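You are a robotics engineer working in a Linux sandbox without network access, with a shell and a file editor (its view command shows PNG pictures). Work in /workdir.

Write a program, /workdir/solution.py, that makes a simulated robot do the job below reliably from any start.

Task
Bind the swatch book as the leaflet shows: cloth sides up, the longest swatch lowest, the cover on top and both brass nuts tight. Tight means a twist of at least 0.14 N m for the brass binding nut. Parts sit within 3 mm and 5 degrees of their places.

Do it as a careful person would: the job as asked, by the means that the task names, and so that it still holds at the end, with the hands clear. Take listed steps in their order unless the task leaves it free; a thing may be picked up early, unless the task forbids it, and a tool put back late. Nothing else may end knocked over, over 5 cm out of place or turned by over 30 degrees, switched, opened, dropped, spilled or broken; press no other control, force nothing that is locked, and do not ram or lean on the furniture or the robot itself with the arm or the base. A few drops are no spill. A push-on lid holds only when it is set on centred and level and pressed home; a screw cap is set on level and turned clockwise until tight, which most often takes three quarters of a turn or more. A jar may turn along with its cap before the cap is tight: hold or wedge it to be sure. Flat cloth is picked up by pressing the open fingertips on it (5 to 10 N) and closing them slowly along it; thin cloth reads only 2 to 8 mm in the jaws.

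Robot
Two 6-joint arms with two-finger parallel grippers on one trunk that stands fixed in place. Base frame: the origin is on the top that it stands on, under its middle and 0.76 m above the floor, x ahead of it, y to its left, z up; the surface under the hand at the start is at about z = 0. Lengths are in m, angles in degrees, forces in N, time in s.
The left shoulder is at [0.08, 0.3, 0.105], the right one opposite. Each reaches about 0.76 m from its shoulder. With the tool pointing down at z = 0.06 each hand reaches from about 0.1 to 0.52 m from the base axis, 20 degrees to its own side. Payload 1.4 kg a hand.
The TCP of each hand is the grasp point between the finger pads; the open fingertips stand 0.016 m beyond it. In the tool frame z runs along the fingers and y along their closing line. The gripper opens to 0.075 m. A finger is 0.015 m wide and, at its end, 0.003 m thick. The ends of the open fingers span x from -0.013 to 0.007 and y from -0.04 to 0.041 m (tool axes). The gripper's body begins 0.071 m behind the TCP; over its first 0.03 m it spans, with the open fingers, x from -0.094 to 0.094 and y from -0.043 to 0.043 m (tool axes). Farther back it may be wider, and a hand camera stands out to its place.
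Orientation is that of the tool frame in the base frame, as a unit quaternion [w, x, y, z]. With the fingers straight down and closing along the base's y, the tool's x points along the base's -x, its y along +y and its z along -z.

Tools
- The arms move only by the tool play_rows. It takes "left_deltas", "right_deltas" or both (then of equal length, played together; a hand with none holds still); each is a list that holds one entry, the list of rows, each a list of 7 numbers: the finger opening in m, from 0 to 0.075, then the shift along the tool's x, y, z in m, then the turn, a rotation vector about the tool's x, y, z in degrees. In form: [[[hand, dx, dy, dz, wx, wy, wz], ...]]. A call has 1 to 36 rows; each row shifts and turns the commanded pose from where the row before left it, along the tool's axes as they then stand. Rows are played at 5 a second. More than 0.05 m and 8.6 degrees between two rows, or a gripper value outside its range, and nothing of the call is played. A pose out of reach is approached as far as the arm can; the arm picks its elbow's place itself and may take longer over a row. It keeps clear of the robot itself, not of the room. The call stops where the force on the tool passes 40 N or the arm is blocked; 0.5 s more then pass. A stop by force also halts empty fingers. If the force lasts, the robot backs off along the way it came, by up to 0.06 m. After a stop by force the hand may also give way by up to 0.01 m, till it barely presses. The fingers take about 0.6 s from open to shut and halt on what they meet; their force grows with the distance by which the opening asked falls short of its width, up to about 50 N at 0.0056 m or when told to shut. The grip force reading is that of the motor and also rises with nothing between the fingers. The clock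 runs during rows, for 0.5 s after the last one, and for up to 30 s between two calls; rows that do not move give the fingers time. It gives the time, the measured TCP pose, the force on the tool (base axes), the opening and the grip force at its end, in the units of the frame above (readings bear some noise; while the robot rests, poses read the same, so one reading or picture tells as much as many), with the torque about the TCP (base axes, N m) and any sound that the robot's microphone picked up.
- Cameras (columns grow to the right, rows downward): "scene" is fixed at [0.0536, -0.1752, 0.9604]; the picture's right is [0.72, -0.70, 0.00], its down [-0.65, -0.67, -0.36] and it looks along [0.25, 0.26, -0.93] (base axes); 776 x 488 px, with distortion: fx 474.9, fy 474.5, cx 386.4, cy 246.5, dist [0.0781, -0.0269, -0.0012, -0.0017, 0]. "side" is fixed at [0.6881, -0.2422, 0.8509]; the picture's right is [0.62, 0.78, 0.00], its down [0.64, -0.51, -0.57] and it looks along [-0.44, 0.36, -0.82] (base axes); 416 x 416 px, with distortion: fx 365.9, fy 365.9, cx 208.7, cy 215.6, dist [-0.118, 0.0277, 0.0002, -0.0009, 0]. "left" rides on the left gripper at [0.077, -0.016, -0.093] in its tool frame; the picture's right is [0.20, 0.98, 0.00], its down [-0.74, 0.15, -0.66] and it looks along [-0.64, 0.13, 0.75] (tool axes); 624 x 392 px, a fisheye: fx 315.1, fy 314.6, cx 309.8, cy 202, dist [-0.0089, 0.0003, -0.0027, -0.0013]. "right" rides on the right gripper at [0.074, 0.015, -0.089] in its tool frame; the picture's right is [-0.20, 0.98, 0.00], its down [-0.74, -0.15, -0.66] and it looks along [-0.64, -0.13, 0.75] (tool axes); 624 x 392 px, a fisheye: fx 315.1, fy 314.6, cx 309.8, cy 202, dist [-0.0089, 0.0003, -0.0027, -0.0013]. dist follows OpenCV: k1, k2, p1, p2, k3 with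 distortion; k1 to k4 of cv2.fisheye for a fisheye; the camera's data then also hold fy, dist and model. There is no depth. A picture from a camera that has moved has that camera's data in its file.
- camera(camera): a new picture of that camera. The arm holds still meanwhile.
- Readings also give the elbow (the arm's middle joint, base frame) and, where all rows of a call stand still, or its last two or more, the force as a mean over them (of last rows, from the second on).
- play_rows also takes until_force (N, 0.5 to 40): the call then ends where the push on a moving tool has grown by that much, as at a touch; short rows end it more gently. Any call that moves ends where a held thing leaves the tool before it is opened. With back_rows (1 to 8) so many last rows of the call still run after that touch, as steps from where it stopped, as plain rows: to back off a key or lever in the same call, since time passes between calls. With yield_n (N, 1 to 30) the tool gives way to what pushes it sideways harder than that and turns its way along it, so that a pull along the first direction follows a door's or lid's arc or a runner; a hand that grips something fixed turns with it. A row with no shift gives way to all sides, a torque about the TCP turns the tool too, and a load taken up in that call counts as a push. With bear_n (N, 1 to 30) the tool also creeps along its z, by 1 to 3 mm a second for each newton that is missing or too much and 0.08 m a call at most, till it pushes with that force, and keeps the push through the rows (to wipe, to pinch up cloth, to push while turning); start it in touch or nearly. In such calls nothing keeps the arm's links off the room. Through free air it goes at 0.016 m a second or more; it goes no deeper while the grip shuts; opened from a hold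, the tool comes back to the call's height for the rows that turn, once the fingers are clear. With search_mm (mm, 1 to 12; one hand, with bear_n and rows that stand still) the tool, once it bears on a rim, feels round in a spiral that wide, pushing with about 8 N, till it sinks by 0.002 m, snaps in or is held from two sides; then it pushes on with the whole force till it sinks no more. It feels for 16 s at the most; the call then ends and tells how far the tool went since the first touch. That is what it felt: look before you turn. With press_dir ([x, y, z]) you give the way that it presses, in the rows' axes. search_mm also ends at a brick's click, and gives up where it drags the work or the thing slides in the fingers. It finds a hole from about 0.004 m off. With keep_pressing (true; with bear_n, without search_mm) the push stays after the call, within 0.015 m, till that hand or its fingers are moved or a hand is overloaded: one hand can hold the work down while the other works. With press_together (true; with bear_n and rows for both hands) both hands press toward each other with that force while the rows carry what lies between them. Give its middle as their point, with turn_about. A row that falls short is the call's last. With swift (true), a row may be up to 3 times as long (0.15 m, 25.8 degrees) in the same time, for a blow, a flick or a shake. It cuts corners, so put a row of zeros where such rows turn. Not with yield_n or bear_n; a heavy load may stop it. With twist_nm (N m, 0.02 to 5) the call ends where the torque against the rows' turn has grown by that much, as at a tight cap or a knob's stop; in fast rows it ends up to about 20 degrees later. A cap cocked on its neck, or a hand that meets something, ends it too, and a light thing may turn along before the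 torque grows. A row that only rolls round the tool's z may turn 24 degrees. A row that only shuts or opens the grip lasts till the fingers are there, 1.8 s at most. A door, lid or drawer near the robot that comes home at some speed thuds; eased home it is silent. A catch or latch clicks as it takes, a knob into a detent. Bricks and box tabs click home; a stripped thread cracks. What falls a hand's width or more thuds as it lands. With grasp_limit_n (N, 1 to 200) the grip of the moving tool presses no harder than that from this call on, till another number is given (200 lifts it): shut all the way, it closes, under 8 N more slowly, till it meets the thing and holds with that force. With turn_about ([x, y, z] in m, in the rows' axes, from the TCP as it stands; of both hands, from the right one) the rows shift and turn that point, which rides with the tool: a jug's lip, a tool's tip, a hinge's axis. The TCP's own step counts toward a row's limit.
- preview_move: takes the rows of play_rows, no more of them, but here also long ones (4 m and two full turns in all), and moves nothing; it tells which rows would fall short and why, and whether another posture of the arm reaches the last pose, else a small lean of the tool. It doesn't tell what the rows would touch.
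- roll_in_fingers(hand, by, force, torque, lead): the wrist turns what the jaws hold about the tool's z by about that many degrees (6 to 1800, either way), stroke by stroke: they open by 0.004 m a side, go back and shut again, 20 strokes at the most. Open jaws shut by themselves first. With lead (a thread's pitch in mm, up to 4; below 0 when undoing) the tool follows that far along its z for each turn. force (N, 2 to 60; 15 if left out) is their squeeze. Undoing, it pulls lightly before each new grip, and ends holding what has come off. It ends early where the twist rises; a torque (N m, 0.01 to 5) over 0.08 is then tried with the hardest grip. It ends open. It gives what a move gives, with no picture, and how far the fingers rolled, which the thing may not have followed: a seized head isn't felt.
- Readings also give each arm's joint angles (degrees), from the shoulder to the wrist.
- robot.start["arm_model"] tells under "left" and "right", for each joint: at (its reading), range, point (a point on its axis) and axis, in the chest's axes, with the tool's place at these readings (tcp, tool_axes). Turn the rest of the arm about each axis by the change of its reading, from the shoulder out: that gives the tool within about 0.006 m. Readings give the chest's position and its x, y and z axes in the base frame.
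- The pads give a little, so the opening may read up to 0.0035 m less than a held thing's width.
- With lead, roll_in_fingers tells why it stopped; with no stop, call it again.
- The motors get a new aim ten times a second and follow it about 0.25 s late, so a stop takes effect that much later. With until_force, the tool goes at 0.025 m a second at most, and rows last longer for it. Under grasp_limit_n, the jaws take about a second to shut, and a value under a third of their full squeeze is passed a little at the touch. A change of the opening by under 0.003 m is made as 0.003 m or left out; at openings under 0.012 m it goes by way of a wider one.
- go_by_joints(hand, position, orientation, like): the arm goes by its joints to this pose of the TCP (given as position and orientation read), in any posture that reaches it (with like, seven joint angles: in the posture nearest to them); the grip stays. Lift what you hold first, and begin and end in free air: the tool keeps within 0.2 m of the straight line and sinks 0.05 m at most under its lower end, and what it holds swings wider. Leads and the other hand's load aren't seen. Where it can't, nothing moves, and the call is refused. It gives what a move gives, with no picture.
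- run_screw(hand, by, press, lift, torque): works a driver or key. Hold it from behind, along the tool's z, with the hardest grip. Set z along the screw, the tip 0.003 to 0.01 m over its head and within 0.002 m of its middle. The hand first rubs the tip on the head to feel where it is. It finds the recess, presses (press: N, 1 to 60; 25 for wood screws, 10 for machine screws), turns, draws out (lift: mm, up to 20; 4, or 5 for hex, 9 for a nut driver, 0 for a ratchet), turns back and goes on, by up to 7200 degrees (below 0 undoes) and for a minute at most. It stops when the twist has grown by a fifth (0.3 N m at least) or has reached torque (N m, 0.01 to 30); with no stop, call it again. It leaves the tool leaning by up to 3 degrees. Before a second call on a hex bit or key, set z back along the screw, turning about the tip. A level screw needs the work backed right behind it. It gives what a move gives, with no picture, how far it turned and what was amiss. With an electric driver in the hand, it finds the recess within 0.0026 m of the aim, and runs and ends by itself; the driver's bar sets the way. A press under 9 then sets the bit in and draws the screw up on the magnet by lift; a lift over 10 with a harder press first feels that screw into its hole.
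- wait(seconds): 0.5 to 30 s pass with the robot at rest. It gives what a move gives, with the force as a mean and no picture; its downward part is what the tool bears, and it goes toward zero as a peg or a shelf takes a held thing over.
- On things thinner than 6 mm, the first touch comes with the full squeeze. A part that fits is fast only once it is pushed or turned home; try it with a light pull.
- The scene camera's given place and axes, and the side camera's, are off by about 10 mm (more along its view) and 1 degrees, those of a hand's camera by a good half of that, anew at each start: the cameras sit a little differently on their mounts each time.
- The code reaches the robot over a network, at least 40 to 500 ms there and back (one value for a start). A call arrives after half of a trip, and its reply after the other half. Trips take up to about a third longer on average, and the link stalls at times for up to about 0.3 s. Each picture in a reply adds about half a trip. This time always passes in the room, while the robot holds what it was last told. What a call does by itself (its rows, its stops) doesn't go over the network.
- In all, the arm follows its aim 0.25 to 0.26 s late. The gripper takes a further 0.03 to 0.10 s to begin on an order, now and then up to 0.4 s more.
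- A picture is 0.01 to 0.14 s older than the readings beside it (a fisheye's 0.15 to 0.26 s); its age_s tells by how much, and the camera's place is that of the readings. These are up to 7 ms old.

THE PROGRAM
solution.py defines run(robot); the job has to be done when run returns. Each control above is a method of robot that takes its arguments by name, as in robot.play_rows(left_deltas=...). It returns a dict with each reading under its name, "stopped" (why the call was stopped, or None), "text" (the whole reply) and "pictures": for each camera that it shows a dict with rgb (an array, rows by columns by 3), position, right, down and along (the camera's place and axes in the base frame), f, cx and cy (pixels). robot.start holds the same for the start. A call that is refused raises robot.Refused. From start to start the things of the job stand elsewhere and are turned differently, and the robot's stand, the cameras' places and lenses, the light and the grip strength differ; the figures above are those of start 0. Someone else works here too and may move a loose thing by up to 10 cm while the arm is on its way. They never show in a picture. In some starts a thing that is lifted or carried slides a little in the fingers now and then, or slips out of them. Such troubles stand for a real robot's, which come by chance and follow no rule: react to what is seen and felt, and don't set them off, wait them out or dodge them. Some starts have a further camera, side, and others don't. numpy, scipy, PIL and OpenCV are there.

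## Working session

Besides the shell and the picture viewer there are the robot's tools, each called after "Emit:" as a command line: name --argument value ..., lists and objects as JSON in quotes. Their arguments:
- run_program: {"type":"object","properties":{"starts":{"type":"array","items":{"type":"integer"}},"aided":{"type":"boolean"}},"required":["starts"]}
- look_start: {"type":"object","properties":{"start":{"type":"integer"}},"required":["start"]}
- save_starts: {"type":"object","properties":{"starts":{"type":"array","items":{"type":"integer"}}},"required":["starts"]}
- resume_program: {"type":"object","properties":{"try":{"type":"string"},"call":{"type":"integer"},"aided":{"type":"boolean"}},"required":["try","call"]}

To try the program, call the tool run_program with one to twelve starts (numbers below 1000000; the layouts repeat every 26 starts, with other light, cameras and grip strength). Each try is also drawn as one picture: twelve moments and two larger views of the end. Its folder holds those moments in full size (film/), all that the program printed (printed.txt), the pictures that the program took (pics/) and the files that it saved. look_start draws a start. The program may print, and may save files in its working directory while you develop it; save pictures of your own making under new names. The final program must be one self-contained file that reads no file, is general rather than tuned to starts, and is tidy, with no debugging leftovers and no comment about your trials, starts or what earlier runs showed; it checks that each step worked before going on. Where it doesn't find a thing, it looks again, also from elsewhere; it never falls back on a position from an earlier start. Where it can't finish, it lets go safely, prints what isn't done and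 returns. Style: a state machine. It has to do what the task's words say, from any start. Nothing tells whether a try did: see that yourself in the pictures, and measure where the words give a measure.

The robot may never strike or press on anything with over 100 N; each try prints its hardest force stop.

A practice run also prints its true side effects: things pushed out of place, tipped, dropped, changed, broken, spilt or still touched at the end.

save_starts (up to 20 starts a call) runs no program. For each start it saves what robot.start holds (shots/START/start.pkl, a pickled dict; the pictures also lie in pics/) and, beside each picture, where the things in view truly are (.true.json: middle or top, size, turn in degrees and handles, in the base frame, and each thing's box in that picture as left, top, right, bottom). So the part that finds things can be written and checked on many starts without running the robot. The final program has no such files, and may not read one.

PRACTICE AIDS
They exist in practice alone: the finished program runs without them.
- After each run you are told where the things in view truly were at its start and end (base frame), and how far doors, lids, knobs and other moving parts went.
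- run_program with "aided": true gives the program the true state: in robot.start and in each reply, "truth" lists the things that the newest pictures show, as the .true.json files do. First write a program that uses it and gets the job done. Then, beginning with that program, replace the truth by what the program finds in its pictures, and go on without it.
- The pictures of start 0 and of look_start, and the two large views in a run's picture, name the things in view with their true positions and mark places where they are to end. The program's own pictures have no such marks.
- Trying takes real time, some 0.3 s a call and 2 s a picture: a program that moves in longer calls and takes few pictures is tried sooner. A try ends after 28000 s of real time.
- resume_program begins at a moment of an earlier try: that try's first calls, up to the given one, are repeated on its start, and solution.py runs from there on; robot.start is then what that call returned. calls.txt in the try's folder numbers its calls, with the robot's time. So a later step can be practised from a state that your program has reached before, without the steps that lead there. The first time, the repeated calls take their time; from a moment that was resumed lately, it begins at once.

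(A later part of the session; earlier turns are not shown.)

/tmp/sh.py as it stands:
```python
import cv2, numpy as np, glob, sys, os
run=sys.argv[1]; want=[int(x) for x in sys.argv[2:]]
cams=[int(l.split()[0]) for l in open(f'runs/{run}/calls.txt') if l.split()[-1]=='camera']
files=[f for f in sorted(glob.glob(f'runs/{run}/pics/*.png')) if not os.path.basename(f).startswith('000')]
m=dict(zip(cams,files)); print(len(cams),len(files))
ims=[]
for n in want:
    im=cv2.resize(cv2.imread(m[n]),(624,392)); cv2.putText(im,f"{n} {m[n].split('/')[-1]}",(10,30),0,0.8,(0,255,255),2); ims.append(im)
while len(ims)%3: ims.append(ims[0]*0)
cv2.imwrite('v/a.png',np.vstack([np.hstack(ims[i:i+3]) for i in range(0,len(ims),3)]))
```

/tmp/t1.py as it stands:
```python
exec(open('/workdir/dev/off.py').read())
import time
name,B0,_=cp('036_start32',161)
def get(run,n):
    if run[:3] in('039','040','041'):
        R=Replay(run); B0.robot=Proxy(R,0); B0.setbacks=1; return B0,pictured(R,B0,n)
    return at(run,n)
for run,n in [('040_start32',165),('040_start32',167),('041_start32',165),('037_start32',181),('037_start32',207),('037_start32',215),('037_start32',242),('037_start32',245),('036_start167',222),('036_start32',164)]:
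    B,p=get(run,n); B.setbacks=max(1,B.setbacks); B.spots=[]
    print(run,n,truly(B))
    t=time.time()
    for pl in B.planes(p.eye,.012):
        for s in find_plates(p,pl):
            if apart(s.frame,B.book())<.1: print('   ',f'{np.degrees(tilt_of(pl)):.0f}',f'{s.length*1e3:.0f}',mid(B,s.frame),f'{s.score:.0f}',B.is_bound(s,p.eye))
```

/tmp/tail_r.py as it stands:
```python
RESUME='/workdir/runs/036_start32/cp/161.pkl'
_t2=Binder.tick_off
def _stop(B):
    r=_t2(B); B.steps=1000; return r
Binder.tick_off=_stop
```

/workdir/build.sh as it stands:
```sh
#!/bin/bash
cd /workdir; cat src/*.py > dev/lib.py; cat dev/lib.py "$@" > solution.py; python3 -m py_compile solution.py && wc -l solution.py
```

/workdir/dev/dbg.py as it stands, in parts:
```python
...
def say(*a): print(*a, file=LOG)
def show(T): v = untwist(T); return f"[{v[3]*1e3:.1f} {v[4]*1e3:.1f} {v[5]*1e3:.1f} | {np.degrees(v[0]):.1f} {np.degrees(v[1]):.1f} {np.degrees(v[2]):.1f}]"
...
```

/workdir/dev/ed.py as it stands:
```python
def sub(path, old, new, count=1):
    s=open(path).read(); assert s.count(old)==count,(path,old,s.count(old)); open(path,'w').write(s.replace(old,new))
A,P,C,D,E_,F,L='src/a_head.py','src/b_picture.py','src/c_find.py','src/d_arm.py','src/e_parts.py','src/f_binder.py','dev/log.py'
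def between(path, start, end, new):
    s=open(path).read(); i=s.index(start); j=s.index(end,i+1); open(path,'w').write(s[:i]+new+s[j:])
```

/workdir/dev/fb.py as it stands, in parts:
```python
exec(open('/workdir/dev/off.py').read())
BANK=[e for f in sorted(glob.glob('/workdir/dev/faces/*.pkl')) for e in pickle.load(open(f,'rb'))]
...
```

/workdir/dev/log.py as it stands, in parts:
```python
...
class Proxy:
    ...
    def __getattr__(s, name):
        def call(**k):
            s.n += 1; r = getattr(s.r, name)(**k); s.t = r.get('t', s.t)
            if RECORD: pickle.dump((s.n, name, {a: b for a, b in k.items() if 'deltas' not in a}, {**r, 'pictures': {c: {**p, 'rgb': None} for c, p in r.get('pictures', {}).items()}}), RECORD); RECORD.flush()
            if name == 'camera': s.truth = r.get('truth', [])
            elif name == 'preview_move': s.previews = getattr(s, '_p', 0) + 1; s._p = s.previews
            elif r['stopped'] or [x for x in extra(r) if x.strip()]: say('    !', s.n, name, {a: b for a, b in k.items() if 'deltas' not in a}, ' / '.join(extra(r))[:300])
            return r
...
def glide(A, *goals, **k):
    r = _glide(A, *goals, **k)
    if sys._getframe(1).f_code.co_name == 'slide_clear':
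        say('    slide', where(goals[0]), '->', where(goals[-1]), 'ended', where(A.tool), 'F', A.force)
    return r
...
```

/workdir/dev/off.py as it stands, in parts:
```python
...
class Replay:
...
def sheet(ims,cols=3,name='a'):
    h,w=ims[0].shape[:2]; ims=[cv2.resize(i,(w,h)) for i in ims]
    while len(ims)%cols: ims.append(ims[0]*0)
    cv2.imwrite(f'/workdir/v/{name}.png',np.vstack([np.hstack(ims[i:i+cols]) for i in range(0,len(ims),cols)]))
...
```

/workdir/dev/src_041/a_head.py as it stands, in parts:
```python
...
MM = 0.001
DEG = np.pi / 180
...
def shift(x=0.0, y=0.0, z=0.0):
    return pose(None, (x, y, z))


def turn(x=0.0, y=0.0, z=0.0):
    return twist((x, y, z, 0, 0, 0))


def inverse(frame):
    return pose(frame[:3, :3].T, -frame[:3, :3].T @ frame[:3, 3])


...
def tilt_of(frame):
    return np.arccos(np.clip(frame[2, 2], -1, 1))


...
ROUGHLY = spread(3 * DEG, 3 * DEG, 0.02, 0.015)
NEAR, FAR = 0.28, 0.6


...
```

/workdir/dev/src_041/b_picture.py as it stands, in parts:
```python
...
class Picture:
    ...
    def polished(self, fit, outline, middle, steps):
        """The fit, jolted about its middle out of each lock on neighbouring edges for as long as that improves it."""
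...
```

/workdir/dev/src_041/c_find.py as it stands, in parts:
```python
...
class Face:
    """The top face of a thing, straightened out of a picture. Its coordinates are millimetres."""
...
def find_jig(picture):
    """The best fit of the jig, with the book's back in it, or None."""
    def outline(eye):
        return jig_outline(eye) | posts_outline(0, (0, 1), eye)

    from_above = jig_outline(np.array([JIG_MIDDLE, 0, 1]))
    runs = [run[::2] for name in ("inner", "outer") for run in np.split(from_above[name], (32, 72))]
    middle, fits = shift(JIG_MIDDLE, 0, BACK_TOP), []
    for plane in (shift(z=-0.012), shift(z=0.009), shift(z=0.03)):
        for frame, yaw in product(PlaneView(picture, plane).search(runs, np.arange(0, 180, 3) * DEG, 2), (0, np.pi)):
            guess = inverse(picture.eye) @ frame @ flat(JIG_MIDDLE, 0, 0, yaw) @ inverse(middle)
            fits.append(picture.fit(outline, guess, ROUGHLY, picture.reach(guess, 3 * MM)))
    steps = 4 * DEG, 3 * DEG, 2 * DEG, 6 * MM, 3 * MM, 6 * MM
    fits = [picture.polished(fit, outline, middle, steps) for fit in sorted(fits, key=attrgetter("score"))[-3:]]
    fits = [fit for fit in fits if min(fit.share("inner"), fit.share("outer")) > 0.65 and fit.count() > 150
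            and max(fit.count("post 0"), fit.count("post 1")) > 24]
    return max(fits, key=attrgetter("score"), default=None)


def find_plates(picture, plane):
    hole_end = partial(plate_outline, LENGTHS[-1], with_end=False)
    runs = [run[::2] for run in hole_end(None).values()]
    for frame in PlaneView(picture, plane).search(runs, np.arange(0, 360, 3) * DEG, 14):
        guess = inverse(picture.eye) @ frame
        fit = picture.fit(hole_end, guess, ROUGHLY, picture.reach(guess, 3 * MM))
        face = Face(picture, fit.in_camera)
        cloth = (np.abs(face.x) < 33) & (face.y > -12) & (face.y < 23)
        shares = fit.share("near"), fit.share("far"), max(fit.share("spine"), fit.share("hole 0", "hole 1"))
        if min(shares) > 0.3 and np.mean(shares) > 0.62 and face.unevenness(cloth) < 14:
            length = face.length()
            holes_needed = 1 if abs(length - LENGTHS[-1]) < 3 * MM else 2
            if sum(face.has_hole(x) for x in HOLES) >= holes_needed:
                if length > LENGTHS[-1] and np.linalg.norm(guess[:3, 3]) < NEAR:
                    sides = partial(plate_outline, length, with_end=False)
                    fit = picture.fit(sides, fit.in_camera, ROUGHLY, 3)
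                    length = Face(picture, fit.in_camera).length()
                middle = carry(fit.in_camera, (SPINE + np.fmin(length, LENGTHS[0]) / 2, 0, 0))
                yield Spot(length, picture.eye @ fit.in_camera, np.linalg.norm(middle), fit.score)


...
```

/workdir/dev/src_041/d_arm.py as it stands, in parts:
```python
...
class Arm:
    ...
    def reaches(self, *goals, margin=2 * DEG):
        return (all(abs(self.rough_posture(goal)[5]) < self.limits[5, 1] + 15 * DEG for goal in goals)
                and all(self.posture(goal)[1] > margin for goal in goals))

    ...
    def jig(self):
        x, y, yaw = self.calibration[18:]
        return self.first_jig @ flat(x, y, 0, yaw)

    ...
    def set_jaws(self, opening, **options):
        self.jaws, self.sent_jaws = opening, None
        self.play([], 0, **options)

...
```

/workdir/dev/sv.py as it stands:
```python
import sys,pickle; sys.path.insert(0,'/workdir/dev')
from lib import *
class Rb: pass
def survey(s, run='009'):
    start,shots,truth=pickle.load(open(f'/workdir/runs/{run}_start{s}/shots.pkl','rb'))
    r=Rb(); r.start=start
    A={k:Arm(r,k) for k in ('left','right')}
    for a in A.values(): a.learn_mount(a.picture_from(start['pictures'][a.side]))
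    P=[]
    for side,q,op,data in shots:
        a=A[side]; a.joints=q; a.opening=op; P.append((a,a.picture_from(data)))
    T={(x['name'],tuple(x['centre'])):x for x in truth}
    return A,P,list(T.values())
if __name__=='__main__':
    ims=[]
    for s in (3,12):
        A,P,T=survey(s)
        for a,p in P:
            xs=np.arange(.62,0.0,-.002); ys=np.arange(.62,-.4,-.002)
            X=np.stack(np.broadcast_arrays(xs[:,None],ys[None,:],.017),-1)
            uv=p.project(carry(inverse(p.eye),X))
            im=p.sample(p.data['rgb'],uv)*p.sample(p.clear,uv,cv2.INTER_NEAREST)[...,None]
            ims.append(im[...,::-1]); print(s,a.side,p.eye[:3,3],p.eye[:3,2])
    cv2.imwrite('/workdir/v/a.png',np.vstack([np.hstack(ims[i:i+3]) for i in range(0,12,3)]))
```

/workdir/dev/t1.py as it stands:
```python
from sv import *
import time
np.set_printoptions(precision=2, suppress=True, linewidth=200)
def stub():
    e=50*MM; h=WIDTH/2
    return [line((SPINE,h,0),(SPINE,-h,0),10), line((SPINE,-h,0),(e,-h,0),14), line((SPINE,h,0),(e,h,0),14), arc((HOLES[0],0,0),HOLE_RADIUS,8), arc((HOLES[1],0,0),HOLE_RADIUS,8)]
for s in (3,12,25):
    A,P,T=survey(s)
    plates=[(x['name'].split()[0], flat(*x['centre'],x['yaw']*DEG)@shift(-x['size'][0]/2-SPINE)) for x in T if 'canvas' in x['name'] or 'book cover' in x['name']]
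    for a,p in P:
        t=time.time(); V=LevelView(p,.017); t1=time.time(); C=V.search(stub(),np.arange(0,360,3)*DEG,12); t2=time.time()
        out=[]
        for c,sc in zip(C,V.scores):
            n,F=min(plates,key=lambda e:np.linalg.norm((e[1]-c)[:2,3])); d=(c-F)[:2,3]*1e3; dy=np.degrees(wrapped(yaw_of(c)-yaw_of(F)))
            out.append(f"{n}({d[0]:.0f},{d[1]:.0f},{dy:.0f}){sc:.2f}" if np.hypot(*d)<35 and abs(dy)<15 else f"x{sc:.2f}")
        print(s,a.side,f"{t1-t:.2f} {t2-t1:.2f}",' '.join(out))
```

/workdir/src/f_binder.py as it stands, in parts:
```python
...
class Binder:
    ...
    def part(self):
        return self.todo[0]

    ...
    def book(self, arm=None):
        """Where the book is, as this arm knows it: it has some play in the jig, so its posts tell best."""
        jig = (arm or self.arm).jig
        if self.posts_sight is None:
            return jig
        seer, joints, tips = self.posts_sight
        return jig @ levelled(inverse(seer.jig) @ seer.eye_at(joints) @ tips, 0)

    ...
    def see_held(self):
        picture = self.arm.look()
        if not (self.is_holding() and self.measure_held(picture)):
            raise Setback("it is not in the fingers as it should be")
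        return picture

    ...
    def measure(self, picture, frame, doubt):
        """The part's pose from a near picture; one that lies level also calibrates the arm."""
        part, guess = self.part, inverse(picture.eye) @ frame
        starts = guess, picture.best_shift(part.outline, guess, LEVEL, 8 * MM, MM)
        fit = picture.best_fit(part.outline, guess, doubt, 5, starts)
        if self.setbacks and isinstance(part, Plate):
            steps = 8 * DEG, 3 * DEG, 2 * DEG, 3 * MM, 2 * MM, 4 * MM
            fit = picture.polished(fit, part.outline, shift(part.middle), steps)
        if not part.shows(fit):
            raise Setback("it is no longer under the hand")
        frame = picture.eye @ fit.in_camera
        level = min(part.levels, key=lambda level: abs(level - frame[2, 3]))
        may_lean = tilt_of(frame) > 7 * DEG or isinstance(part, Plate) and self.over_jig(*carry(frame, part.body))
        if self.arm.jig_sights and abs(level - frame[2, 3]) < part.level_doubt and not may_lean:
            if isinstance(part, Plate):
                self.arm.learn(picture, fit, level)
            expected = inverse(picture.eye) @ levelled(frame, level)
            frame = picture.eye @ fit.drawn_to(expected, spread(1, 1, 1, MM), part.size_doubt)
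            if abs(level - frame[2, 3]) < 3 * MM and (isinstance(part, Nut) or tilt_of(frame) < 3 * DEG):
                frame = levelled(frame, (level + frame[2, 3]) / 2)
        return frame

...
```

```bash
cd /workdir && cat > /tmp/p1.py <<'EOF'
exec(open('/workdir/dev/ed.py').read())
sub(C,'''            length = face.length()
            holes_needed''','''            if tilt_of(plane) > DEG:
                fit = picture.polished(fit, hole_end, np.eye(4), PLATE_JOLTS)
                face = Face(picture, fit.in_camera)
            length = face.length()
            holes_needed''')
sub(A,'''NEAR, FAR = 0.28, 0.6
''','''JIG_JOLTS, PLATE_JOLTS = np.array([(4, 3, 2, 6, 3, 6), (8, 3, 2, 3, 4, 7)]) * np.repeat([DEG, MM], 3)
NEAR, FAR = 0.28, 0.6
''')
sub(C,'''    steps = 4 * DEG, 3 * DEG, 2 * DEG, 6 * MM, 3 * MM, 6 * MM
    fits = [picture.polished(fit, outline, middle, steps)''','''    fits = [picture.polished(fit, outline, middle, JIG_JOLTS)''')
sub(F,'''            steps = 8 * DEG, 3 * DEG, 2 * DEG, 3 * MM, 2 * MM, 4 * MM
            fit = picture.polished(fit, part.outline, shift(part.middle), steps)''','''            fit = picture.polished(fit, part.outline, shift(part.middle), PLATE_JOLTS)''')
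EOF
python3 /tmp/p1.py; time python3 /tmp/t1.py
```

```text
040_start32 165 TRUE(327 86 17 yaw -90 tilt 34)
    0 149 (281.1 91.0 15.5 yaw -90.8 tilt 1.0 -0.5) 69 True
    0 142 (279.5 87.8 25.1 yaw -90.9 tilt 0.1 -0.2) 80 True
    15 142 (279.5 87.8 25.1 yaw -90.9 tilt 0.1 -0.2) 81 True
    30 130 (324.8 88.0 18.1 yaw -91.1 tilt 31.7 -0.4) 70 False
040_start32 167 TRUE(327 86 17 yaw -90 tilt 34)
    30 130 (325.3 87.8 17.0 yaw -91.2 tilt 31.7 -0.5) 68 False
041_start32 165 TRUE(327 86 17 yaw -90 tilt 34)
    0 142 (279.5 87.2 25.2 yaw -90.9 tilt -0.1 -0.2) 78 True
    15 142 (279.5 87.2 25.2 yaw -90.9 tilt -0.0 -0.2) 78 True
    30 130 (325.2 87.7 17.6 yaw -91.2 tilt 31.6 -0.3) 70 False
037_start32 181 TRUE(334 85 10 yaw -90 tilt 16)
    0 122 (333.0 87.6 11.6 yaw -90.7 tilt -0.4 1.1) 45 False
    0 nan (278.8 87.6 25.2 yaw -91.2 tilt 0.2 0.2) 64 True
    15 129 (333.3 85.8 9.6 yaw -90.7 tilt 17.8 0.9) 58 False
    30 129 (333.4 85.9 9.9 yaw -90.7 tilt 18.3 0.9) 58 False
037_start32 207 TRUE(334 85 10 yaw -90 tilt 16)
    0 126 (330.7 85.2 8.1 yaw -91.4 tilt 1.7 1.7) 60 False
    0 nan (277.8 86.6 25.6 yaw -91.7 tilt -0.5 -0.2) 55 True
    15 nan (278.2 87.2 27.2 yaw -92.0 tilt -2.9 -1.0) 54 True
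    15 129 (332.4 85.0 10.7 yaw -91.1 tilt 17.8 0.1) 71 False
    15 nan (277.9 88.1 29.3 yaw -92.4 tilt 18.5 -4.1) 45 True
    30 129 (332.4 85.0 10.8 yaw -91.1 tilt 17.9 0.0) 72 False
    30 nan (278.8 87.9 31.6 yaw -91.9 tilt 24.3 -3.0) 45 True
037_start32 215 TRUE(336 85 8 yaw -90 tilt 14)
    0 126 (335.1 88.2 10.4 yaw -90.6 tilt 2.9 0.4) 50 False
    0 nan (278.5 88.0 25.1 yaw -91.2 tilt 0.3 0.4) 62 True
    0 nan (278.6 88.0 25.2 yaw -91.2 tilt 0.2 0.4) 62 True
    15 nan (279.0 88.5 26.1 yaw -91.4 tilt -0.5 0.0) 63 True
    15 129 (335.3 87.2 9.1 yaw -90.6 tilt 15.0 0.3) 61 False
    15 nan (284.0 91.9 27.8 yaw -90.4 tilt 12.6 1.3) 39 True
    30 129 (335.4 87.2 9.3 yaw -90.6 tilt 15.4 0.3) 61 False
037_start32 242 TRUE(336 85 8 yaw -90 tilt 14)
    0 130 (332.5 88.4 10.0 yaw -90.5 tilt 4.1 2.6) 54 False
    15 130 (335.1 91.7 6.0 yaw -90.0 tilt 13.6 0.6) 65 False
    30 130 (335.1 91.6 6.2 yaw -90.0 tilt 13.8 0.6) 66 False
037_start32 245 TRUE(336 85 8 yaw -90 tilt 14)
    15 122 (332.8 78.0 14.5 yaw -90.6 tilt 13.5 1.5) 50 False
    30 130 (336.1 90.7 3.8 yaw -90.3 tilt 13.9 0.2) 66 False
036_start167 222 TRUE(330 141 23 yaw -95 tilt 30)
    30 120 (329.6 141.3 22.2 yaw -95.0 tilt 29.1 3.5) 63 False
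036_start32 164 TRUE(330 84 16 yaw -90 tilt 31)
    15 140 (278.7 86.8 28.0 yaw -91.3 tilt -5.8 0.0) 64 True
    30 131 (329.0 83.9 15.0 yaw -91.3 tilt 29.1 -0.7) 66 False
    30 120 (277.6 91.5 44.2 yaw -91.4 tilt 25.0 -0.7) 48 True
real	1m46.075s
user	1m51.367s
sys	0m2.516s
```

```bash
cd /workdir && cat > dev/drops.py <<'EOF'

# ---- dev only: let go of the part at the line-up, to practise the recovery
DROPS, PER_PART, SEED, FIRST_LAYER = 6, 2, 1, 0
_state = dict(n=0, per={}, rng=None)
_thread = Binder.thread
def thread(B):
    s = _state; s['rng'] = s['rng'] or np.random.default_rng(SEED + int(B.arm.jig[1, 3] * 1e5))
    if s['n'] >= DROPS and s.get('open'):
        say('HARNESS: recovered drop', s['n'], 'after', B.setbacks, 'setbacks'); B.steps = 1000; return B.finish
    if s.get('open'): say('HARNESS: recovered drop', s['n'], 'after', B.setbacks, 'setbacks'); s['open'] = False
    if s['per'].get(B.part.name, 0) < PER_PART and len(B.done) >= FIRST_LAYER:
        s['per'][B.part.name] = s['per'].get(B.part.name, 0) + 1; s['n'] += 1; s['open'] = True
        arm = B.arm; rel = inverse(B.book() @ B.part.seat) @ arm.tool @ B.held
        j = s['rng'].normal(0, 1, 4) * (.008, .006, .003, 3 * DEG) * (s['rng'].random() < .7)
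        goal = shift(j[0], j[1], abs(j[2])) @ arm.tool @ turn(z=j[3])
        if arm.reaches(goal): arm.glide(goal)
        say('HARNESS: drop', s['n'], B.part.name, 'from', show(inverse(B.book() @ B.part.seat) @ arm.tool @ B.held))
        arm.set_jaws(B.part.width + .004); arm.set_jaws(0.0); B.setbacks = 0; B.failed = []; B.steps = 0
        B.see_held()
    return _thread(B)
Binder.thread = thread
EOF
echo "RESUME='/workdir/runs/036_start32/cp/161.pkl'" > /tmp/tail_r.py; ./build.sh dev/dbg.py dev/log.py dev/drops.py /tmp/tail_r.py
```

```text
1979 solution.py
```

Emit:
resume_program --try "036_start32" --call 161 --aided true

```text
start 32: the program ran to its end; ended at 1110 s after 352 calls; force stops 1, the hardest at 40 N; side effects: none; picture: runs/042_start32/film.png
truly, at the start (base frame, m): blue canvas swatch middle [0.37, -0.21, 0.015], turned -109.0 degrees; beige canvas swatch middle [0.193, 0.281, 0.015], turned -68.0 degrees; green canvas swatch middle [0.429, 0.377, 0.015], turned -68.0 degrees; yellow canvas swatch middle [0.209, -0.155, 0.015], turned -109.0 degrees; red canvas swatch middle [0.272, 0.313, 0.015], turned -68.0 degrees; grey canvas swatch middle [0.451, -0.237, 0.015], turned -109.0 degrees; teal canvas swatch middle [0.29, -0.182, 0.015], turned -109.0 degrees; orange canvas swatch middle [0.35, 0.345, 0.015], turned -68.0 degrees; swatch book cover middle [0.415, 0.027, 0.015], turned -84.0 degrees; brass binding nut middle [0.132, 0.077, 0.007], turned 136.0 degrees; brass binding nut middle [0.378, 0.181, 0.007], turned -71.0 degrees; swatch rest middle [0.311, 0.329, 0.007], turned -68.0 degrees; rain hood middle [0.36, -0.4, 0.016], turned 0.0 degrees; swatch rest middle [0.33, -0.196, 0.007], turned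 -109.0 degrees; cracked louver middle [0.23, -0.41, 0.017], turned 0.0 degrees; knurled hood nut middle [0.5, -0.49, 0.012], turned 0.0 degrees
truly, at the end (base frame, m): blue canvas swatch middle [0.281, 0.064, 0.013], turned -90.0 degrees; beige canvas swatch middle [0.28, 0.069, 0.017], turned -90.0 degrees; green canvas swatch middle [0.281, 0.075, 0.021], turned -90.0 degrees; yellow canvas swatch middle [0.282, 0.08, 0.025], turned -90.0 degrees; red canvas swatch middle [0.282, 0.086, 0.029], turned -90.0 degrees; grey canvas swatch middle [0.22, 0.126, 0.008], turned -90.0 degrees; teal canvas swatch middle [0.29, -0.183, 0.015], turned -109.0 degrees; orange canvas swatch middle [0.35, 0.345, 0.015], turned -68.0 degrees; swatch book cover middle [0.416, 0.027, 0.015], turned -85.0 degrees; brass binding nut middle [0.132, 0.077, 0.007], turned 136.0 degrees; brass binding nut middle [0.378, 0.181, 0.007], turned -71.0 degrees; cracked louver middle [0.23, -0.41, 0.017], turned 0.0 degrees; scrap tray middle [0.215, -0.56, 0.014], turned 0.0 degrees; cover pole middle [0.38, -0.55, 0.099], turned 0.0 degrees; rain hood middle [0.36, -0.4, 0.016], turned 0.0 degrees; swatch rest middle [0.311, 0.329, 0.007], turned -68.0 degrees
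Setback with the swatch of 131 mm: it is not in its place
Setback with the swatch of 131 mm: it is not in the fingers as it should be
Setback with the swatch of 131 mm: it is not in its place
Setback with the swatch of 131 mm: it is not in the fingers as it should be
Setback with the swatch of 131 mm: it is not in its place
Setback with the swatch of 131 mm: it is not where it was seen
Setback with the swatch of 120 mm: it is not in the fingers as it should be
Setback with the swatch of 120 mm: it is not in its place
Setback with the swatch of 120 mm: the fingers did not close on it
Setback with the swatch of 120 mm: the fingers did not close on it
Setback with the swatch of 120 mm: it is not where it was seen
Setback with the swatch of 120 mm: the left arm was stopped: it fell short
Setback with the swatch of 120 mm: it is not where it was seen
Setback with the swatch of 120 mm: the right arm was stopped: it fell short
Setback with the swatch of 120 mm: the right arm was stopped: it fell short
Not done: the swatch of 120 mm, the swatch of 109 mm, the swatch of 98 mm, the cover, the first nut, the second nut
```

```bash
cd /workdir; grep -v "settled\|  book \|  held " runs/042_start32/log.txt | cut -c1-190 | head -150
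```

```text
   0.0 #161 recover [4] left
 330.1 #163 inspect [4] left
    flat False spine:17/18 near:37/37 far:0/37 hole 0:13/20 hole 1:6/20 end:10/14 [-0.9 0.6 -0.4 | 0.0 0.2 -0.1] TRUE(327 86 17 yaw -90 tilt 34)
    flat False spine:1/18 near:37/37 far:37/37 hole 0:16/20 hole 1:16/20 end:8/14 [0.7 -1.1 -0.8 | -0.3 0.1 -0.6] TRUE(327 86 17 yaw -90 tilt 34)
    seen 130@(327,114,19,-91)
    seen 
  SETBACK it is not in its place
 336.0 #167 recover [4] left
    seen 
 360.2 #170 choose [4] left
    plan left (326.9 114.3 19.1 yaw -91.3 tilt 31.6 -0.9) S 40 by web over 0
 360.2 #173 approach [4] left
    seen 130@(327,116,19,-91) 85@(411,35,18,-85)
    measure (325.6 88.2 16.7 yaw -90.8 tilt 31.7 -0.5) spine:18/18 near:37/37 far:37/37 hole 0:20/20 hole 1:20/20 end:14/14 TRUE(327 86 17 yaw -90 tilt 34)
    plan left (327.1 116.7 18.4 yaw -90.8 tilt 31.7 -0.5) S 40 by web over 0
 372.7 #178 grasp [4] left
    measure (325.0 88.2 16.9 yaw -91.0 tilt 31.6 -0.3) spine:18/18 near:37/37 far:37/37 hole 0:16/20 hole 1:15/20 end:12/14 TRUE(327 86 17 yaw -90 tilt 34)
 395.3 #188 set_down [4] left
    seen 130@(460,208,4,-90)
 406.4 #198 choose [4] left
    plan left (459.7 208.0 3.7 yaw -90.5 tilt -0.6 0.2) S 0  over 0
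 406.4 #199 approach [4] left
    seen 130@(462,207,2,-91)
    measure (462.2 178.1 1.4 yaw -90.5 tilt 0.0 0.0) spine:18/18 near:37/37 far:37/37 hole 0:16/20 hole 1:20/20 end:14/14 TRUE(462 180 2 yaw -90 tilt 0)
    plan left (462.5 206.6 3.4 yaw -90.5 tilt 0.0 0.0) S 8  over 0
 415.9 #202 grasp [4] left
    measure (461.9 178.4 1.6 yaw -90.3 tilt 0.0 0.0) spine:18/18 near:37/37 far:37/37 hole 0:20/20 hole 1:19/20 end:14/14 TRUE(462 180 2 yaw -90 tilt 0)
 428.1 #209 line_up [4] left
HARNESS: drop 1 the swatch of 131 mm from [3.6 22.5 51.4 | -0.4 0.2 -0.7]
 438.8 #217 recover [4] left
 441.0 #219 inspect [4] left
    flat False spine:18/18 near:19/37 far:30/37 hole 0:13/20 hole 1:13/20 end:10/14 [-1.2 -0.6 -0.8 | -0.1 0.4 0.0] TRUE(340 78 8 yaw -90 tilt 12)
    flat False spine:5/18 near:37/37 far:37/37 hole 0:18/20 hole 1:11/20 end:8/14 [0.8 -1.6 -1.0 | -0.4 0.1 -0.6] TRUE(340 78 8 yaw -90 tilt 12)
    seen 131@(340,107,9,-90)
    seen 
  SETBACK it is not in its place
 446.7 #223 recover [4] left
    seen 
 465.8 #226 choose [4] left
    plan left (340.1 107.3 9.3 yaw -90.3 tilt 12.6 -0.2) S 20 by web over 0
 465.8 #229 approach [4] left
    seen 130@(339,108,11,-92) 86@(413,34,17,-85)
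    measure (337.6 79.9 9.1 yaw -91.6 tilt 11.2 1.0) spine:18/18 near:37/37 far:37/37 hole 0:20/20 hole 1:9/20 end:9/14 TRUE(340 78 8 yaw -90 tilt 12)
    plan left (338.8 108.4 10.4 yaw -91.6 tilt 11.2 1.0) S 20 by web over 0
 476.6 #234 grasp [4] left
    measure (338.4 79.9 7.6 yaw -90.9 tilt 12.6 0.3) spine:18/18 near:37/37 far:31/31 hole 0:16/20 hole 1:20/20 end:9/14 TRUE(340 78 8 yaw -90 tilt 12)
 495.8 #241 set_down [4] left
    seen 131@(445,248,2,-76) 98@(347,358,16,-68)
 507.3 #251 choose [4] left
    plan left (445.0 248.0 2.3 yaw -75.7 tilt 1.0 -0.1) R 0 via stopover over 0
 507.3 #254 approach [4] left
    seen 131@(445,248,3,-76)
    measure (452.3 220.0 1.7 yaw -75.9 tilt 0.0 0.0) spine:18/18 near:37/37 far:37/37 hole 0:19/20 hole 1:19/20 end:14/14 TRUE(452 221 2 yaw -75 tilt 0)
    plan left (445.4 247.7 3.7 yaw -75.9 tilt 0.0 0.0) R 0 via stopover over 0
 517.7 #259 grasp [4] left
    measure (451.4 221.4 1.6 yaw -75.8 tilt 0.0 0.0) spine:18/18 near:37/37 far:37/37 hole 0:18/20 hole 1:20/20 end:14/14 TRUE(452 221 2 yaw -75 tilt 0)
 530.3 #266 set_down [4] left
    seen 131@(444,247,3,-76)
 540.6 #276 choose [4] left
    plan left (444.3 247.4 2.5 yaw -75.7 tilt 0.5 0.2) R 0 via stopover over 0
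 540.6 #279 approach [4] left
    seen 131@(444,246,3,-76)
    measure (451.7 218.2 1.6 yaw -75.9 tilt 0.0 0.0) spine:18/18 near:37/37 far:37/37 hole 0:18/20 hole 1:20/20 end:14/14 TRUE(452 220 2 yaw -75 tilt 0)
    plan left (444.7 245.9 3.6 yaw -75.9 tilt 0.0 0.0) R 0 via stopover over 0
 545.2 #284 grasp [4] left
    measure (450.8 220.9 1.7 yaw -75.7 tilt 0.0 0.0) spine:18/18 near:37/37 far:37/37 hole 0:19/20 hole 1:20/20 end:14/14 TRUE(452 220 2 yaw -75 tilt 0)
 565.7 #291 set_down [4] left
    seen 131@(444,248,3,-76)
 576.0 #301 choose [4] left
    plan left (443.8 247.9 2.5 yaw -75.7 tilt 0.4 0.1) S 0  over 0
 576.0 #302 approach [4] left
    seen 130@(445,246,3,-76)
    measure (452.1 218.3 1.7 yaw -76.0 tilt 0.0 0.0) spine:18/18 near:37/37 far:37/37 hole 0:20/20 hole 1:19/20 end:14/14 TRUE(451 220 2 yaw -75 tilt 0)
    plan left (445.2 245.9 3.7 yaw -76.0 tilt 0.0 0.0) S 0  over 0
 584.5 #305 grasp [4] left
    measure (451.7 218.7 1.8 yaw -75.9 tilt 0.0 0.0) spine:18/18 near:37/37 far:37/37 hole 0:20/20 hole 1:13/20 end:14/14 TRUE(451 220 2 yaw -75 tilt 0)
 594.7 #310 line_up [4] left
HARNESS: recovered drop 1 after 2 setbacks
HARNESS: drop 2 the swatch of 131 mm from [-0.6 29.4 50.0 | -0.4 0.4 0.1]
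 604.8 #318 recover [4] left
 607.4 #320 inspect [4] left
    flat False spine:18/18 near:31/37 far:0/37 hole 0:16/20 hole 1:13/20 end:9/14 [-0.5 -0.5 -0.6 | -0.0 0.2 0.0] TRUE(351 87 5 yaw -87 tilt 6)
    flat False spine:3/18 near:36/37 far:10/37 hole 0:17/20 hole 1:12/20 end:9/14 [0.8 -1.7 -0.9 | -0.3 0.0 -0.3] TRUE(351 87 5 yaw -87 tilt 6)
    seen 128@(348,115,9,-88)
    seen 
  SETBACK it is not in its place
 612.9 #324 recover [4] left
    seen 111@(336,110,22,-90)
 634.4 #327 choose [4] left
    plan right (447.5 -208.0 17.0 yaw -109.0 tilt 0.0 0.0) R 21  over 11
 634.4 #328 approach [4] left
    seen 109@(295,-168,15,-109) 119@(457,-217,15,-109) 100@(306,-194,29,-107)
    seen 119@(457,-219,17,-109)
  SETBACK it is not where it was seen
 659.0 #333 recover [4] right
    seen 116@(456,-221,18,-109)
 663.1 #336 choose [4] right
 663.1 #336 survey [4] right
    seen 120@(449,-211,27,-109) 109@(294,-165,21,-110)
    seen 
    seen 129@(352,119,5,-88) 85@(414,41,17,-86) 0@(134,81,12,-0) 0@(383,181,6,0)
 686.0 #343 choose [4] left
    plan left (351.6 118.9 17.0 yaw -88.1 tilt 0.0 0.0) S 0  over 0
 686.0 #344 approach [4] left
    seen 130@(349,115,7,-88)
    measure (349.2 86.8 5.1 yaw -88.2 tilt 6.2 -0.1) spine:18/18 near:33/37 far:32/37 hole 0:15/20 hole 1:11/20 end:14/14 TRUE(351 87 5 yaw -87 tilt 6)
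    plan left (348.6 115.3 7.3 yaw -88.2 tilt 6.2 -0.1) S 8  over 0
 691.4 #347 grasp [4] left
    measure (349.3 87.9 5.8 yaw -88.1 tilt 6.5 -0.0) spine:16/16 near:35/37 far:34/37 hole 0:20/20 hole 1:20/20 end:13/14 TRUE(351 87 5 yaw -87 tilt 6)
 707.7 #354 line_up [4] left
HARNESS: recovered drop 2 after 3 setbacks
 711.4 #358 thread [4] left
 721.0 #366 lay_down [4] left
 724.7 #369 inspect [4] left
    flat True spine:18/18 near:37/37 far:37/37 hole 0:13/20 hole 1:16/20 end:9/14 [0.9 0.8 -0.5 | -0.1 0.2 -0.1] TRUE(281 85 29 yaw -90 tilt 0)
    DONE the swatch of 131 mm
 727.1 #371 choose [5] left
    plan right (449.0 -211.1 17.0 yaw -109.0 tilt 0.0 0.0) R 21  over 14
 727.1 #372 approach [5] left
    seen 119@(457,-217,15,-109) 109@(295,-167,15,-109)
    measure (449.9 -237.7 14.2 yaw -108.5 tilt 0.0 0.0) spine:18/18 near:34/34 far:34/34 hole 0:16/20 hole 1:18/20 end:13/14 TRUE(451 -238 15 yaw -109 tilt 0)
    plan right (457.2 -215.9 16.2 yaw -108.5 tilt 0.0 0.0) R 21  over 23
 739.7 #376 grasp [5] right
    measure (447.5 -236.9 14.0 yaw -108.2 tilt 0.0 0.0) spine:18/18 near:34/34 far:31/34 hole 0:15/20 hole 1:4/20 end:13/14 TRUE(451 -238 15 yaw -109 tilt 0)
 748.4 #381 line_up [5] right
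HARNESS: drop 3 the swatch of 120 mm from [-23.4 -55.1 47.5 | -1.1 -0.3 -1.9]
    ! 390 play_rows {} heard: thud
 765.5 #392 recover [5] right
 767.7 #394 inspect [5] right
    flat False spine:1/18 near:23/34 far:32/34 hole 0:6/20 hole 1:8/20 end:1/14 [-0.1 -0.7 -0.6 | -0.1 0.2 -0.1] TRUE(224 116 9 yaw -90 tilt 14)
    flat False spine:1/18 near:6/34 far:34/34 hole 0:8/20 hole 1:9/20 end:9/14 [0.1 1.0 0.3 | -0.1 -0.1 -0.0] TRUE(224 116 9 yaw -90 tilt 14)
    seen 119@(224,139,16,-89)
    seen nan@(262,-43,48,21)
  SETBACK it is not in its place
 773.8 #398 recover [5] right
    seen 96@(254,-45,46,19)
 797.1 #401 choose [5] right
    plan left (224.3 139.3 16.1 yaw -88.8 tilt -14.1 1.4) S 0  over 0
 797.1 #402 approach [5] right
    seen 122@(224,142,10,-90) 85@(419,28,15,-87)
    measure (224.2 118.5 8.6 yaw -90.9 tilt -12.3 1.0) spine:18/18 near:34/34 far:34/34 hole 0:11/20 hole 1:6/20 end:13/14 TRUE(224 116 9 yaw -90 tilt 14)
    plan left (224.1 141.6 10.2 yaw -90.9 tilt -12.3 1.0) S 0  over 0
 821.9 #407 grasp [5] left
    measure (223.8 119.3 9.2 yaw -90.5 tilt -12.3 0.5) spine:17/18 near:34/34 far:34/34 hole 0:10/20 hole 1:5/20 end:11/14 TRUE(224 116 9 yaw -90 tilt 14)
  SETBACK the fingers did not close on it
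 837.1 #413 recover [5] left
    ! 414 play_rows {} stops so far: 1, the hardest at 40 N / stopped in row 1 (left hand): the force on the tool passed its limit at 40 N (the readings are from after the stop); the command
    ! 415 play_rows {} stops so far: 1, the hardest at 40 N
    seen 122@(221,141,9,-91)
 840.6 #416 choose [5] left
```

```bash
cd /workdir && awk '/#407 grasp/{f=1} f' runs/042_start32/log.txt | cut -c1-330 | head -90; python3 /tmp/sh.py 042_start32 395 404 408 415 2>&1 | tail -3
```

```text
 821.9 #407 grasp [5] left
    measure (223.8 119.3 9.2 yaw -90.5 tilt -12.3 0.5) spine:17/18 near:34/34 far:34/34 hole 0:10/20 hole 1:5/20 end:11/14 TRUE(224 116 9 yaw -90 tilt 14)
    settled [-1.3 6.5 -15.3 | -1.8 0.1 0.0] trim [-0.42  1.5   0.93 -1.5  -1.45 -0.36]
  SETBACK the fingers did not close on it
 837.1 #413 recover [5] left
    ! 414 play_rows {} stops so far: 1, the hardest at 40 N / stopped in row 1 (left hand): the force on the tool passed its limit at 40 N (the readings are from after the stop); the commanded pose is now the measured one
    ! 415 play_rows {} stops so far: 1, the hardest at 40 N
    seen 122@(221,141,9,-91)
 840.6 #416 choose [5] left
    plan left (221.1 141.4 9.0 yaw -90.6 tilt -3.6 1.1) S 20 by web over 0
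 840.6 #419 approach [5] left
    ! 420 play_rows {} stops so far: 1, the hardest at 40 N
    seen 118@(218,141,12,-91) 97@(340,352,19,-70)
    measure (220.1 119.1 8.2 yaw -91.3 tilt -13.4 0.9) spine:18/18 near:34/34 far:34/34 hole 0:10/20 hole 1:10/20 end:12/14 TRUE(221 116 8 yaw -90 tilt 13)
    plan right (220.1 142.1 9.9 yaw -91.3 tilt -13.4 0.9) S 20 by web over 0
 851.0 #424 approach [5] left
    ! 425 play_rows {} stops so far: 1, the hardest at 40 N
    ! 426 play_rows {} stops so far: 1, the hardest at 40 N
    ! 427 play_rows {} stops so far: 1, the hardest at 40 N
    seen 120@(217,148,10,-91)
    measure (216.8 125.6 6.0 yaw -90.8 tilt -13.7 -1.5) spine:18/18 near:34/34 far:29/34 hole 0:11/20 hole 1:10/20 end:8/14 TRUE(221 116 8 yaw -90 tilt 13)
    plan right (216.7 148.5 8.6 yaw -90.8 tilt -13.7 -1.5) S 20 by web over 0
 881.8 #431 grasp [5] right
    ! 432 play_rows {} stops so far: 1, the hardest at 40 N
    measure (214.4 123.9 5.1 yaw -91.3 tilt -15.1 -1.4) spine:14/14 near:29/29 far:29/34 hole 0:6/20 hole 1:7/20 end:7/14 TRUE(221 116 8 yaw -90 tilt 13)
    ! 434 play_rows {} stops so far: 1, the hardest at 40 N
    ! 435 play_rows {} stops so far: 1, the hardest at 40 N
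    ! 436 play_rows {} stops so far: 1, the hardest at 40 N
    ! 437 play_rows {} stops so far: 1, the hardest at 40 N
    ! 438 play_rows {} stops so far: 1, the hardest at 40 N
    settled [-0.3 0.5 0.9 | -0.1 0.1 0.0] trim [-0.55 -0.22 -0.29  0.02 -0.02  0.02]
    ! 439 play_rows {} stops so far: 1, the hardest at 40 N
    ! 440 play_rows {'grasp_limit_n': 25} stops so far: 1, the hardest at 40 N
  SETBACK the fingers did not close on it
 902.2 #440 recover [5] right
    ! 441 play_rows {} stops so far: 1, the hardest at 40 N
    ! 442 play_rows {} stops so far: 1, the hardest at 40 N
    seen 122@(218,159,7,-91)
 905.9 #443 choose [5] right
    plan right (217.9 158.5 6.9 yaw -90.9 tilt -8.1 -1.8) S 20 by web over 0
 905.9 #446 approach [5] right
    ! 447 play_rows {} stops so far: 1, the hardest at 40 N
    seen 113@(223,151,18,-92)
  SETBACK it is not where it was seen
 912.9 #448 recover [5] right
    ! 449 play_rows {} stops so far: 1, the hardest at 40 N
    ! 450 play_rows {} stops so far: 1, the hardest at 40 N
    seen 
 920.2 #451 choose [5] right
 920.2 #451 survey [5] right
    ! 452 play_rows {} stops so far: 1, the hardest at 40 N
    ! 453 play_rows {} stops so far: 1, the hardest at 40 N
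    ! 454 play_rows {} stops so far: 1, the hardest at 40 N
    seen 107@(291,-161,27,-110)
    ! 456 play_rows {} stops so far: 1, the hardest at 40 N
    seen 86@(416,35,20,-85)
    ! 458 play_rows {} stops so far: 1, the hardest at 40 N
    seen 120@(222,150,0,-91) 0@(133,78,8,-0) 0@(380,185,12,0)
    ! 460 play_rows {} stops so far: 1, the hardest at 40 N
    seen 98@(348,358,11,-69)
 954.2 #461 choose [5] left
    plan left (222.1 149.7 17.0 yaw -90.8 tilt 0.0 0.0) S 0  over 0
 954.2 #462 approach [5] left
    ! 463 play_rows {} stops so far: 1, the hardest at 40 N
    seen 122@(220,152,8,-91)
    measure (219.5 128.7 6.3 yaw -91.1 tilt -9.6 0.5) spine:18/18 near:34/34 far:34/34 hole 0:12/20 hole 1:3/20 end:14/14 TRUE(220 126 8 yaw -90 tilt 12)
    plan left (219.6 151.7 8.2 yaw -91.1 tilt -9.6 0.5) S 0  over 0
 959.8 #465 grasp [5] left
    ! 466 play_rows {} stops so far: 1, the hardest at 40 N
    measure (218.6 128.5 8.8 yaw -91.0 tilt -10.4 0.3) spine:17/18 near:34/34 far:22/34 hole 0:11/20 hole 1:7/20 end:10/14 TRUE(220 126 8 yaw -90 tilt 12)
    ! 468 play_rows {} stops so far: 1, the hardest at 40 N
  SETBACK the left arm was stopped: it fell short
 971.4 #468 recover [5] left
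    ! 469 play_rows {} stops so far: 1, the hardest at 40 N
    ! 470 play_rows {} stops so far: 1, the hardest at 40 N
    seen 120@(220,151,11,-91) 87@(431,21,6,-89) 84@(390,52,35,-86)
 974.8 #471 choose [5] left
    plan left (219.8 151.1 11.4 yaw -90.8 tilt -4.7 -0.4) S 20 by web over 0
 974.8 #474 approach [5] left
    ! 475 play_rows {} stops so far: 1, the hardest at 40 N
    seen 
    ! 477 play_rows {} stops so far: 1, the hardest at 40 N
    seen 
  SETBACK it is not where it was seen
 998.7 #478 recover [5] left
    ! 479 play_rows {} stops so far: 1, the hardest at 40 N
    ! 480 play_rows {} stops so far: 1, the hardest at 40 N
    seen 116@(214,148,15,-92)
1003.9 #481 choose [5] left
    plan right (214.1 148.5 14.5 yaw -91.6 tilt -10.6 1.0) R 8  over 0
    im=cv2.resize(cv2.imread(m[n]),(624,392)); cv2.putText(im,f"{n} {m[n].split('/')[-1]}",(10,30),0,0.8,(0,255,255),2); ims.append(im)
                             ~^^^
KeyError: 395
```

View /workdir/v/a.png

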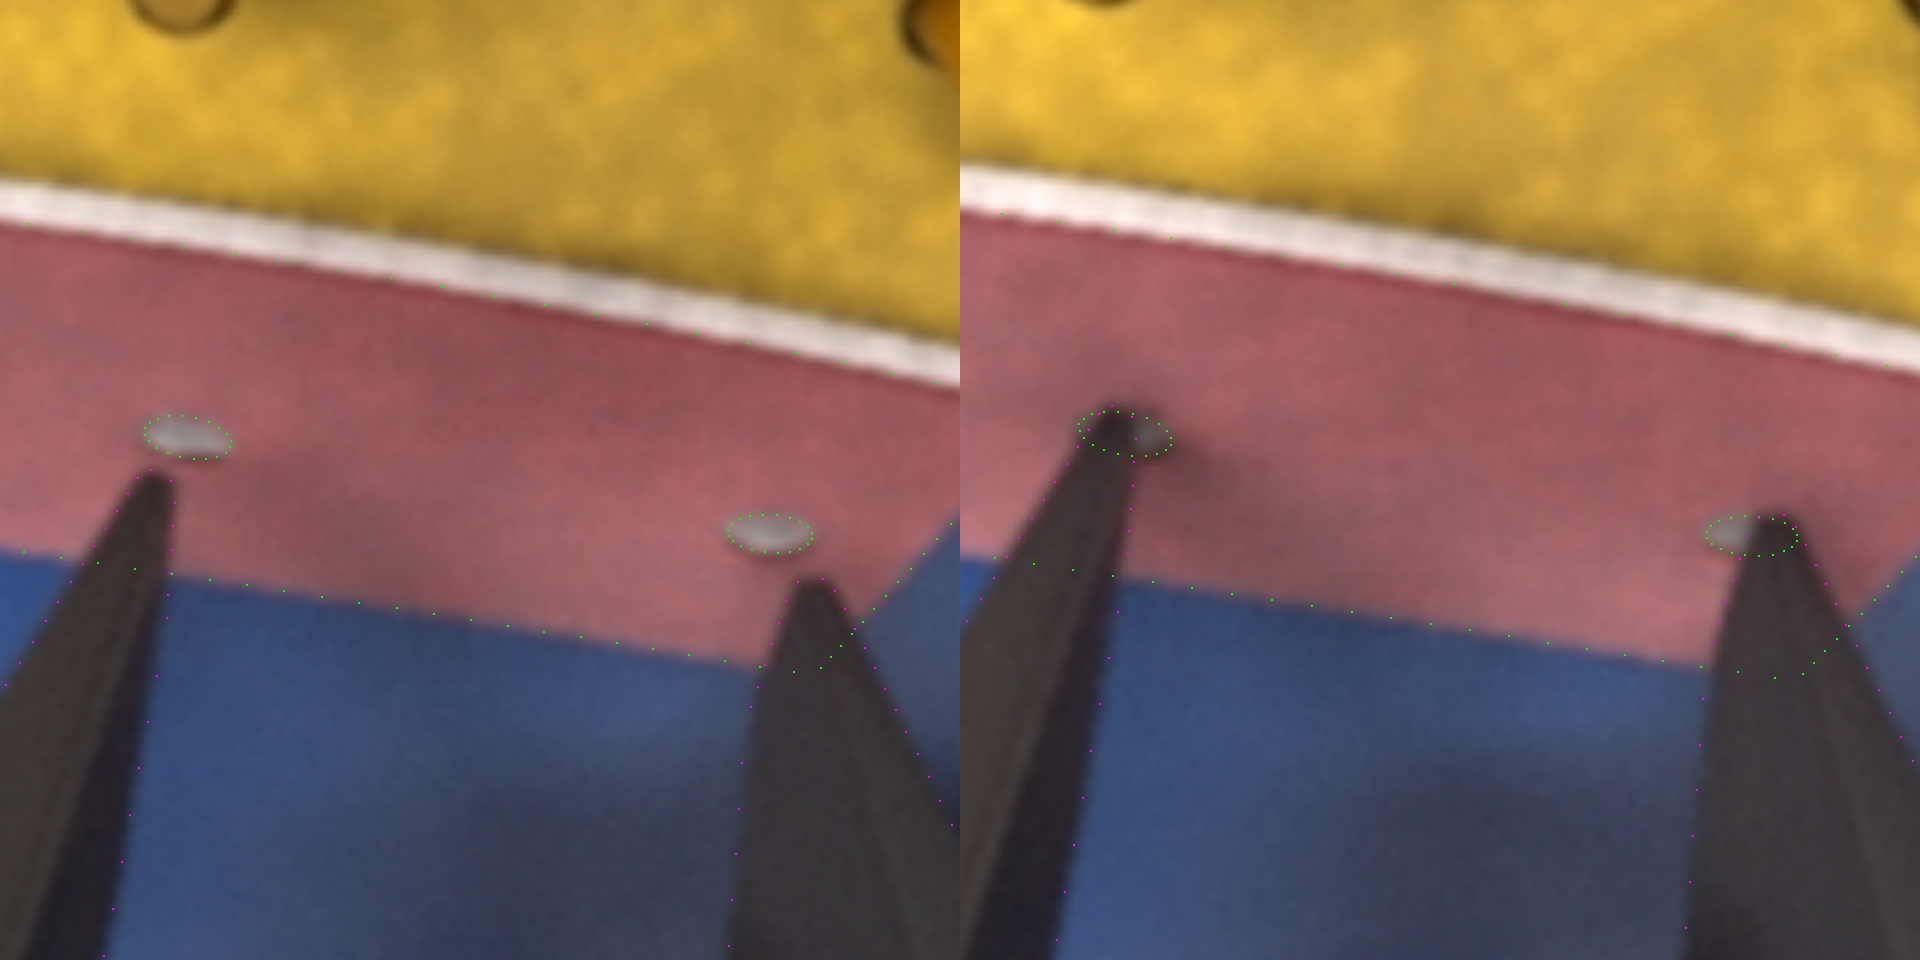

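```bash
cd /workdir && sed -i "s/if x.strip()\]: say('    !'/if x.strip() and 'stops so far' not in x]: say('    !'/" dev/log.py; awk '/#481 choose/{f=1} f' runs/042_start32/log.txt | grep -v "hardest at 40 N$" | cut -c1-250 | head -40; cat > /tmp/sh2.py <<'EOF'
exec(open('/workdir/dev/off.py').read())
R=Replay(sys.argv[1]); ims=[]
for n in map(int,sys.argv[2:]):
    n=min(k for k in R.files if k>=n); im=cv2.resize(cv2.imread(R.files[n]),(624,392)); cv2.putText(im,f"{n} {R.files[n].split('/')[-1]}",(10,30),0,0.8,(0,255,255),2); ims.append(im)
sheet(ims,3)
EOF
python3 /tmp/sh2.py 042_start32 395 404 408 415 428 433 447 467 476
```

```text
1003.9 #481 choose [5] left
    plan right (214.1 148.5 14.5 yaw -91.6 tilt -10.6 1.0) R 8  over 0
1003.9 #482 approach [5] left
    seen 120@(218,156,13,-90)
    measure (218.5 131.5 11.7 yaw -89.8 tilt -12.1 0.4) spine:18/18 near:34/34 far:25/34 hole 0:14/20 hole 1:7/20 end:14/14 TRUE(220 126 8 yaw -90 tilt 12)
    plan right (218.0 154.5 13.5 yaw -89.8 tilt -12.1 0.4) R 8  over 0
1018.6 #486 grasp [5] right
    measure (219.2 130.5 8.6 yaw -89.8 tilt -11.8 0.2) spine:18/18 near:32/34 far:31/34 hole 0:16/20 hole 1:13/20 end:13/13 TRUE(220 126 8 yaw -90 tilt 12)
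  SETBACK the right arm was stopped: it fell short
1033.4 #491 recover [5] right
    seen 120@(219,156,9,-90)
1036.7 #494 choose [5] right
    plan left (219.5 156.2 9.5 yaw -89.9 tilt -11.2 -0.1) S 20 by web over 0
1036.7 #497 approach [5] right
    seen 120@(220,151,9,-92) 191@(458,487,17,-139)
    measure (219.1 127.7 7.5 yaw -92.1 tilt -12.9 1.3) spine:18/18 near:33/34 far:34/34 hole 0:13/20 hole 1:7/20 end:8/14 TRUE(220 126 8 yaw -90 tilt 12)
    plan right (219.5 150.7 9.2 yaw -92.1 tilt -12.9 1.3) R 8  over 0
1056.6 #501 approach [5] left
    seen 120@(218,156,12,-90) nan@(357,31,32,-92)
    measure (218.8 131.5 11.3 yaw -89.7 tilt -11.7 0.2) spine:18/18 near:34/34 far:29/34 hole 0:17/20 hole 1:10/20 end:14/14 TRUE(220 126 8 yaw -90 tilt 12)
    plan right (218.3 154.5 13.1 yaw -89.7 tilt -11.7 0.2) R 8  over 0
1078.8 #505 grasp [5] right
    measure (219.1 130.4 8.3 yaw -89.8 tilt -11.8 0.3) spine:18/18 near:33/34 far:30/34 hole 0:18/20 hole 1:14/20 end:12/12 TRUE(220 126 8 yaw -90 tilt 12)
  SETBACK the right arm was stopped: it fell short
1099.7 #510 finish [5] right
END 1110.0 513 previews 67 todo 6
```

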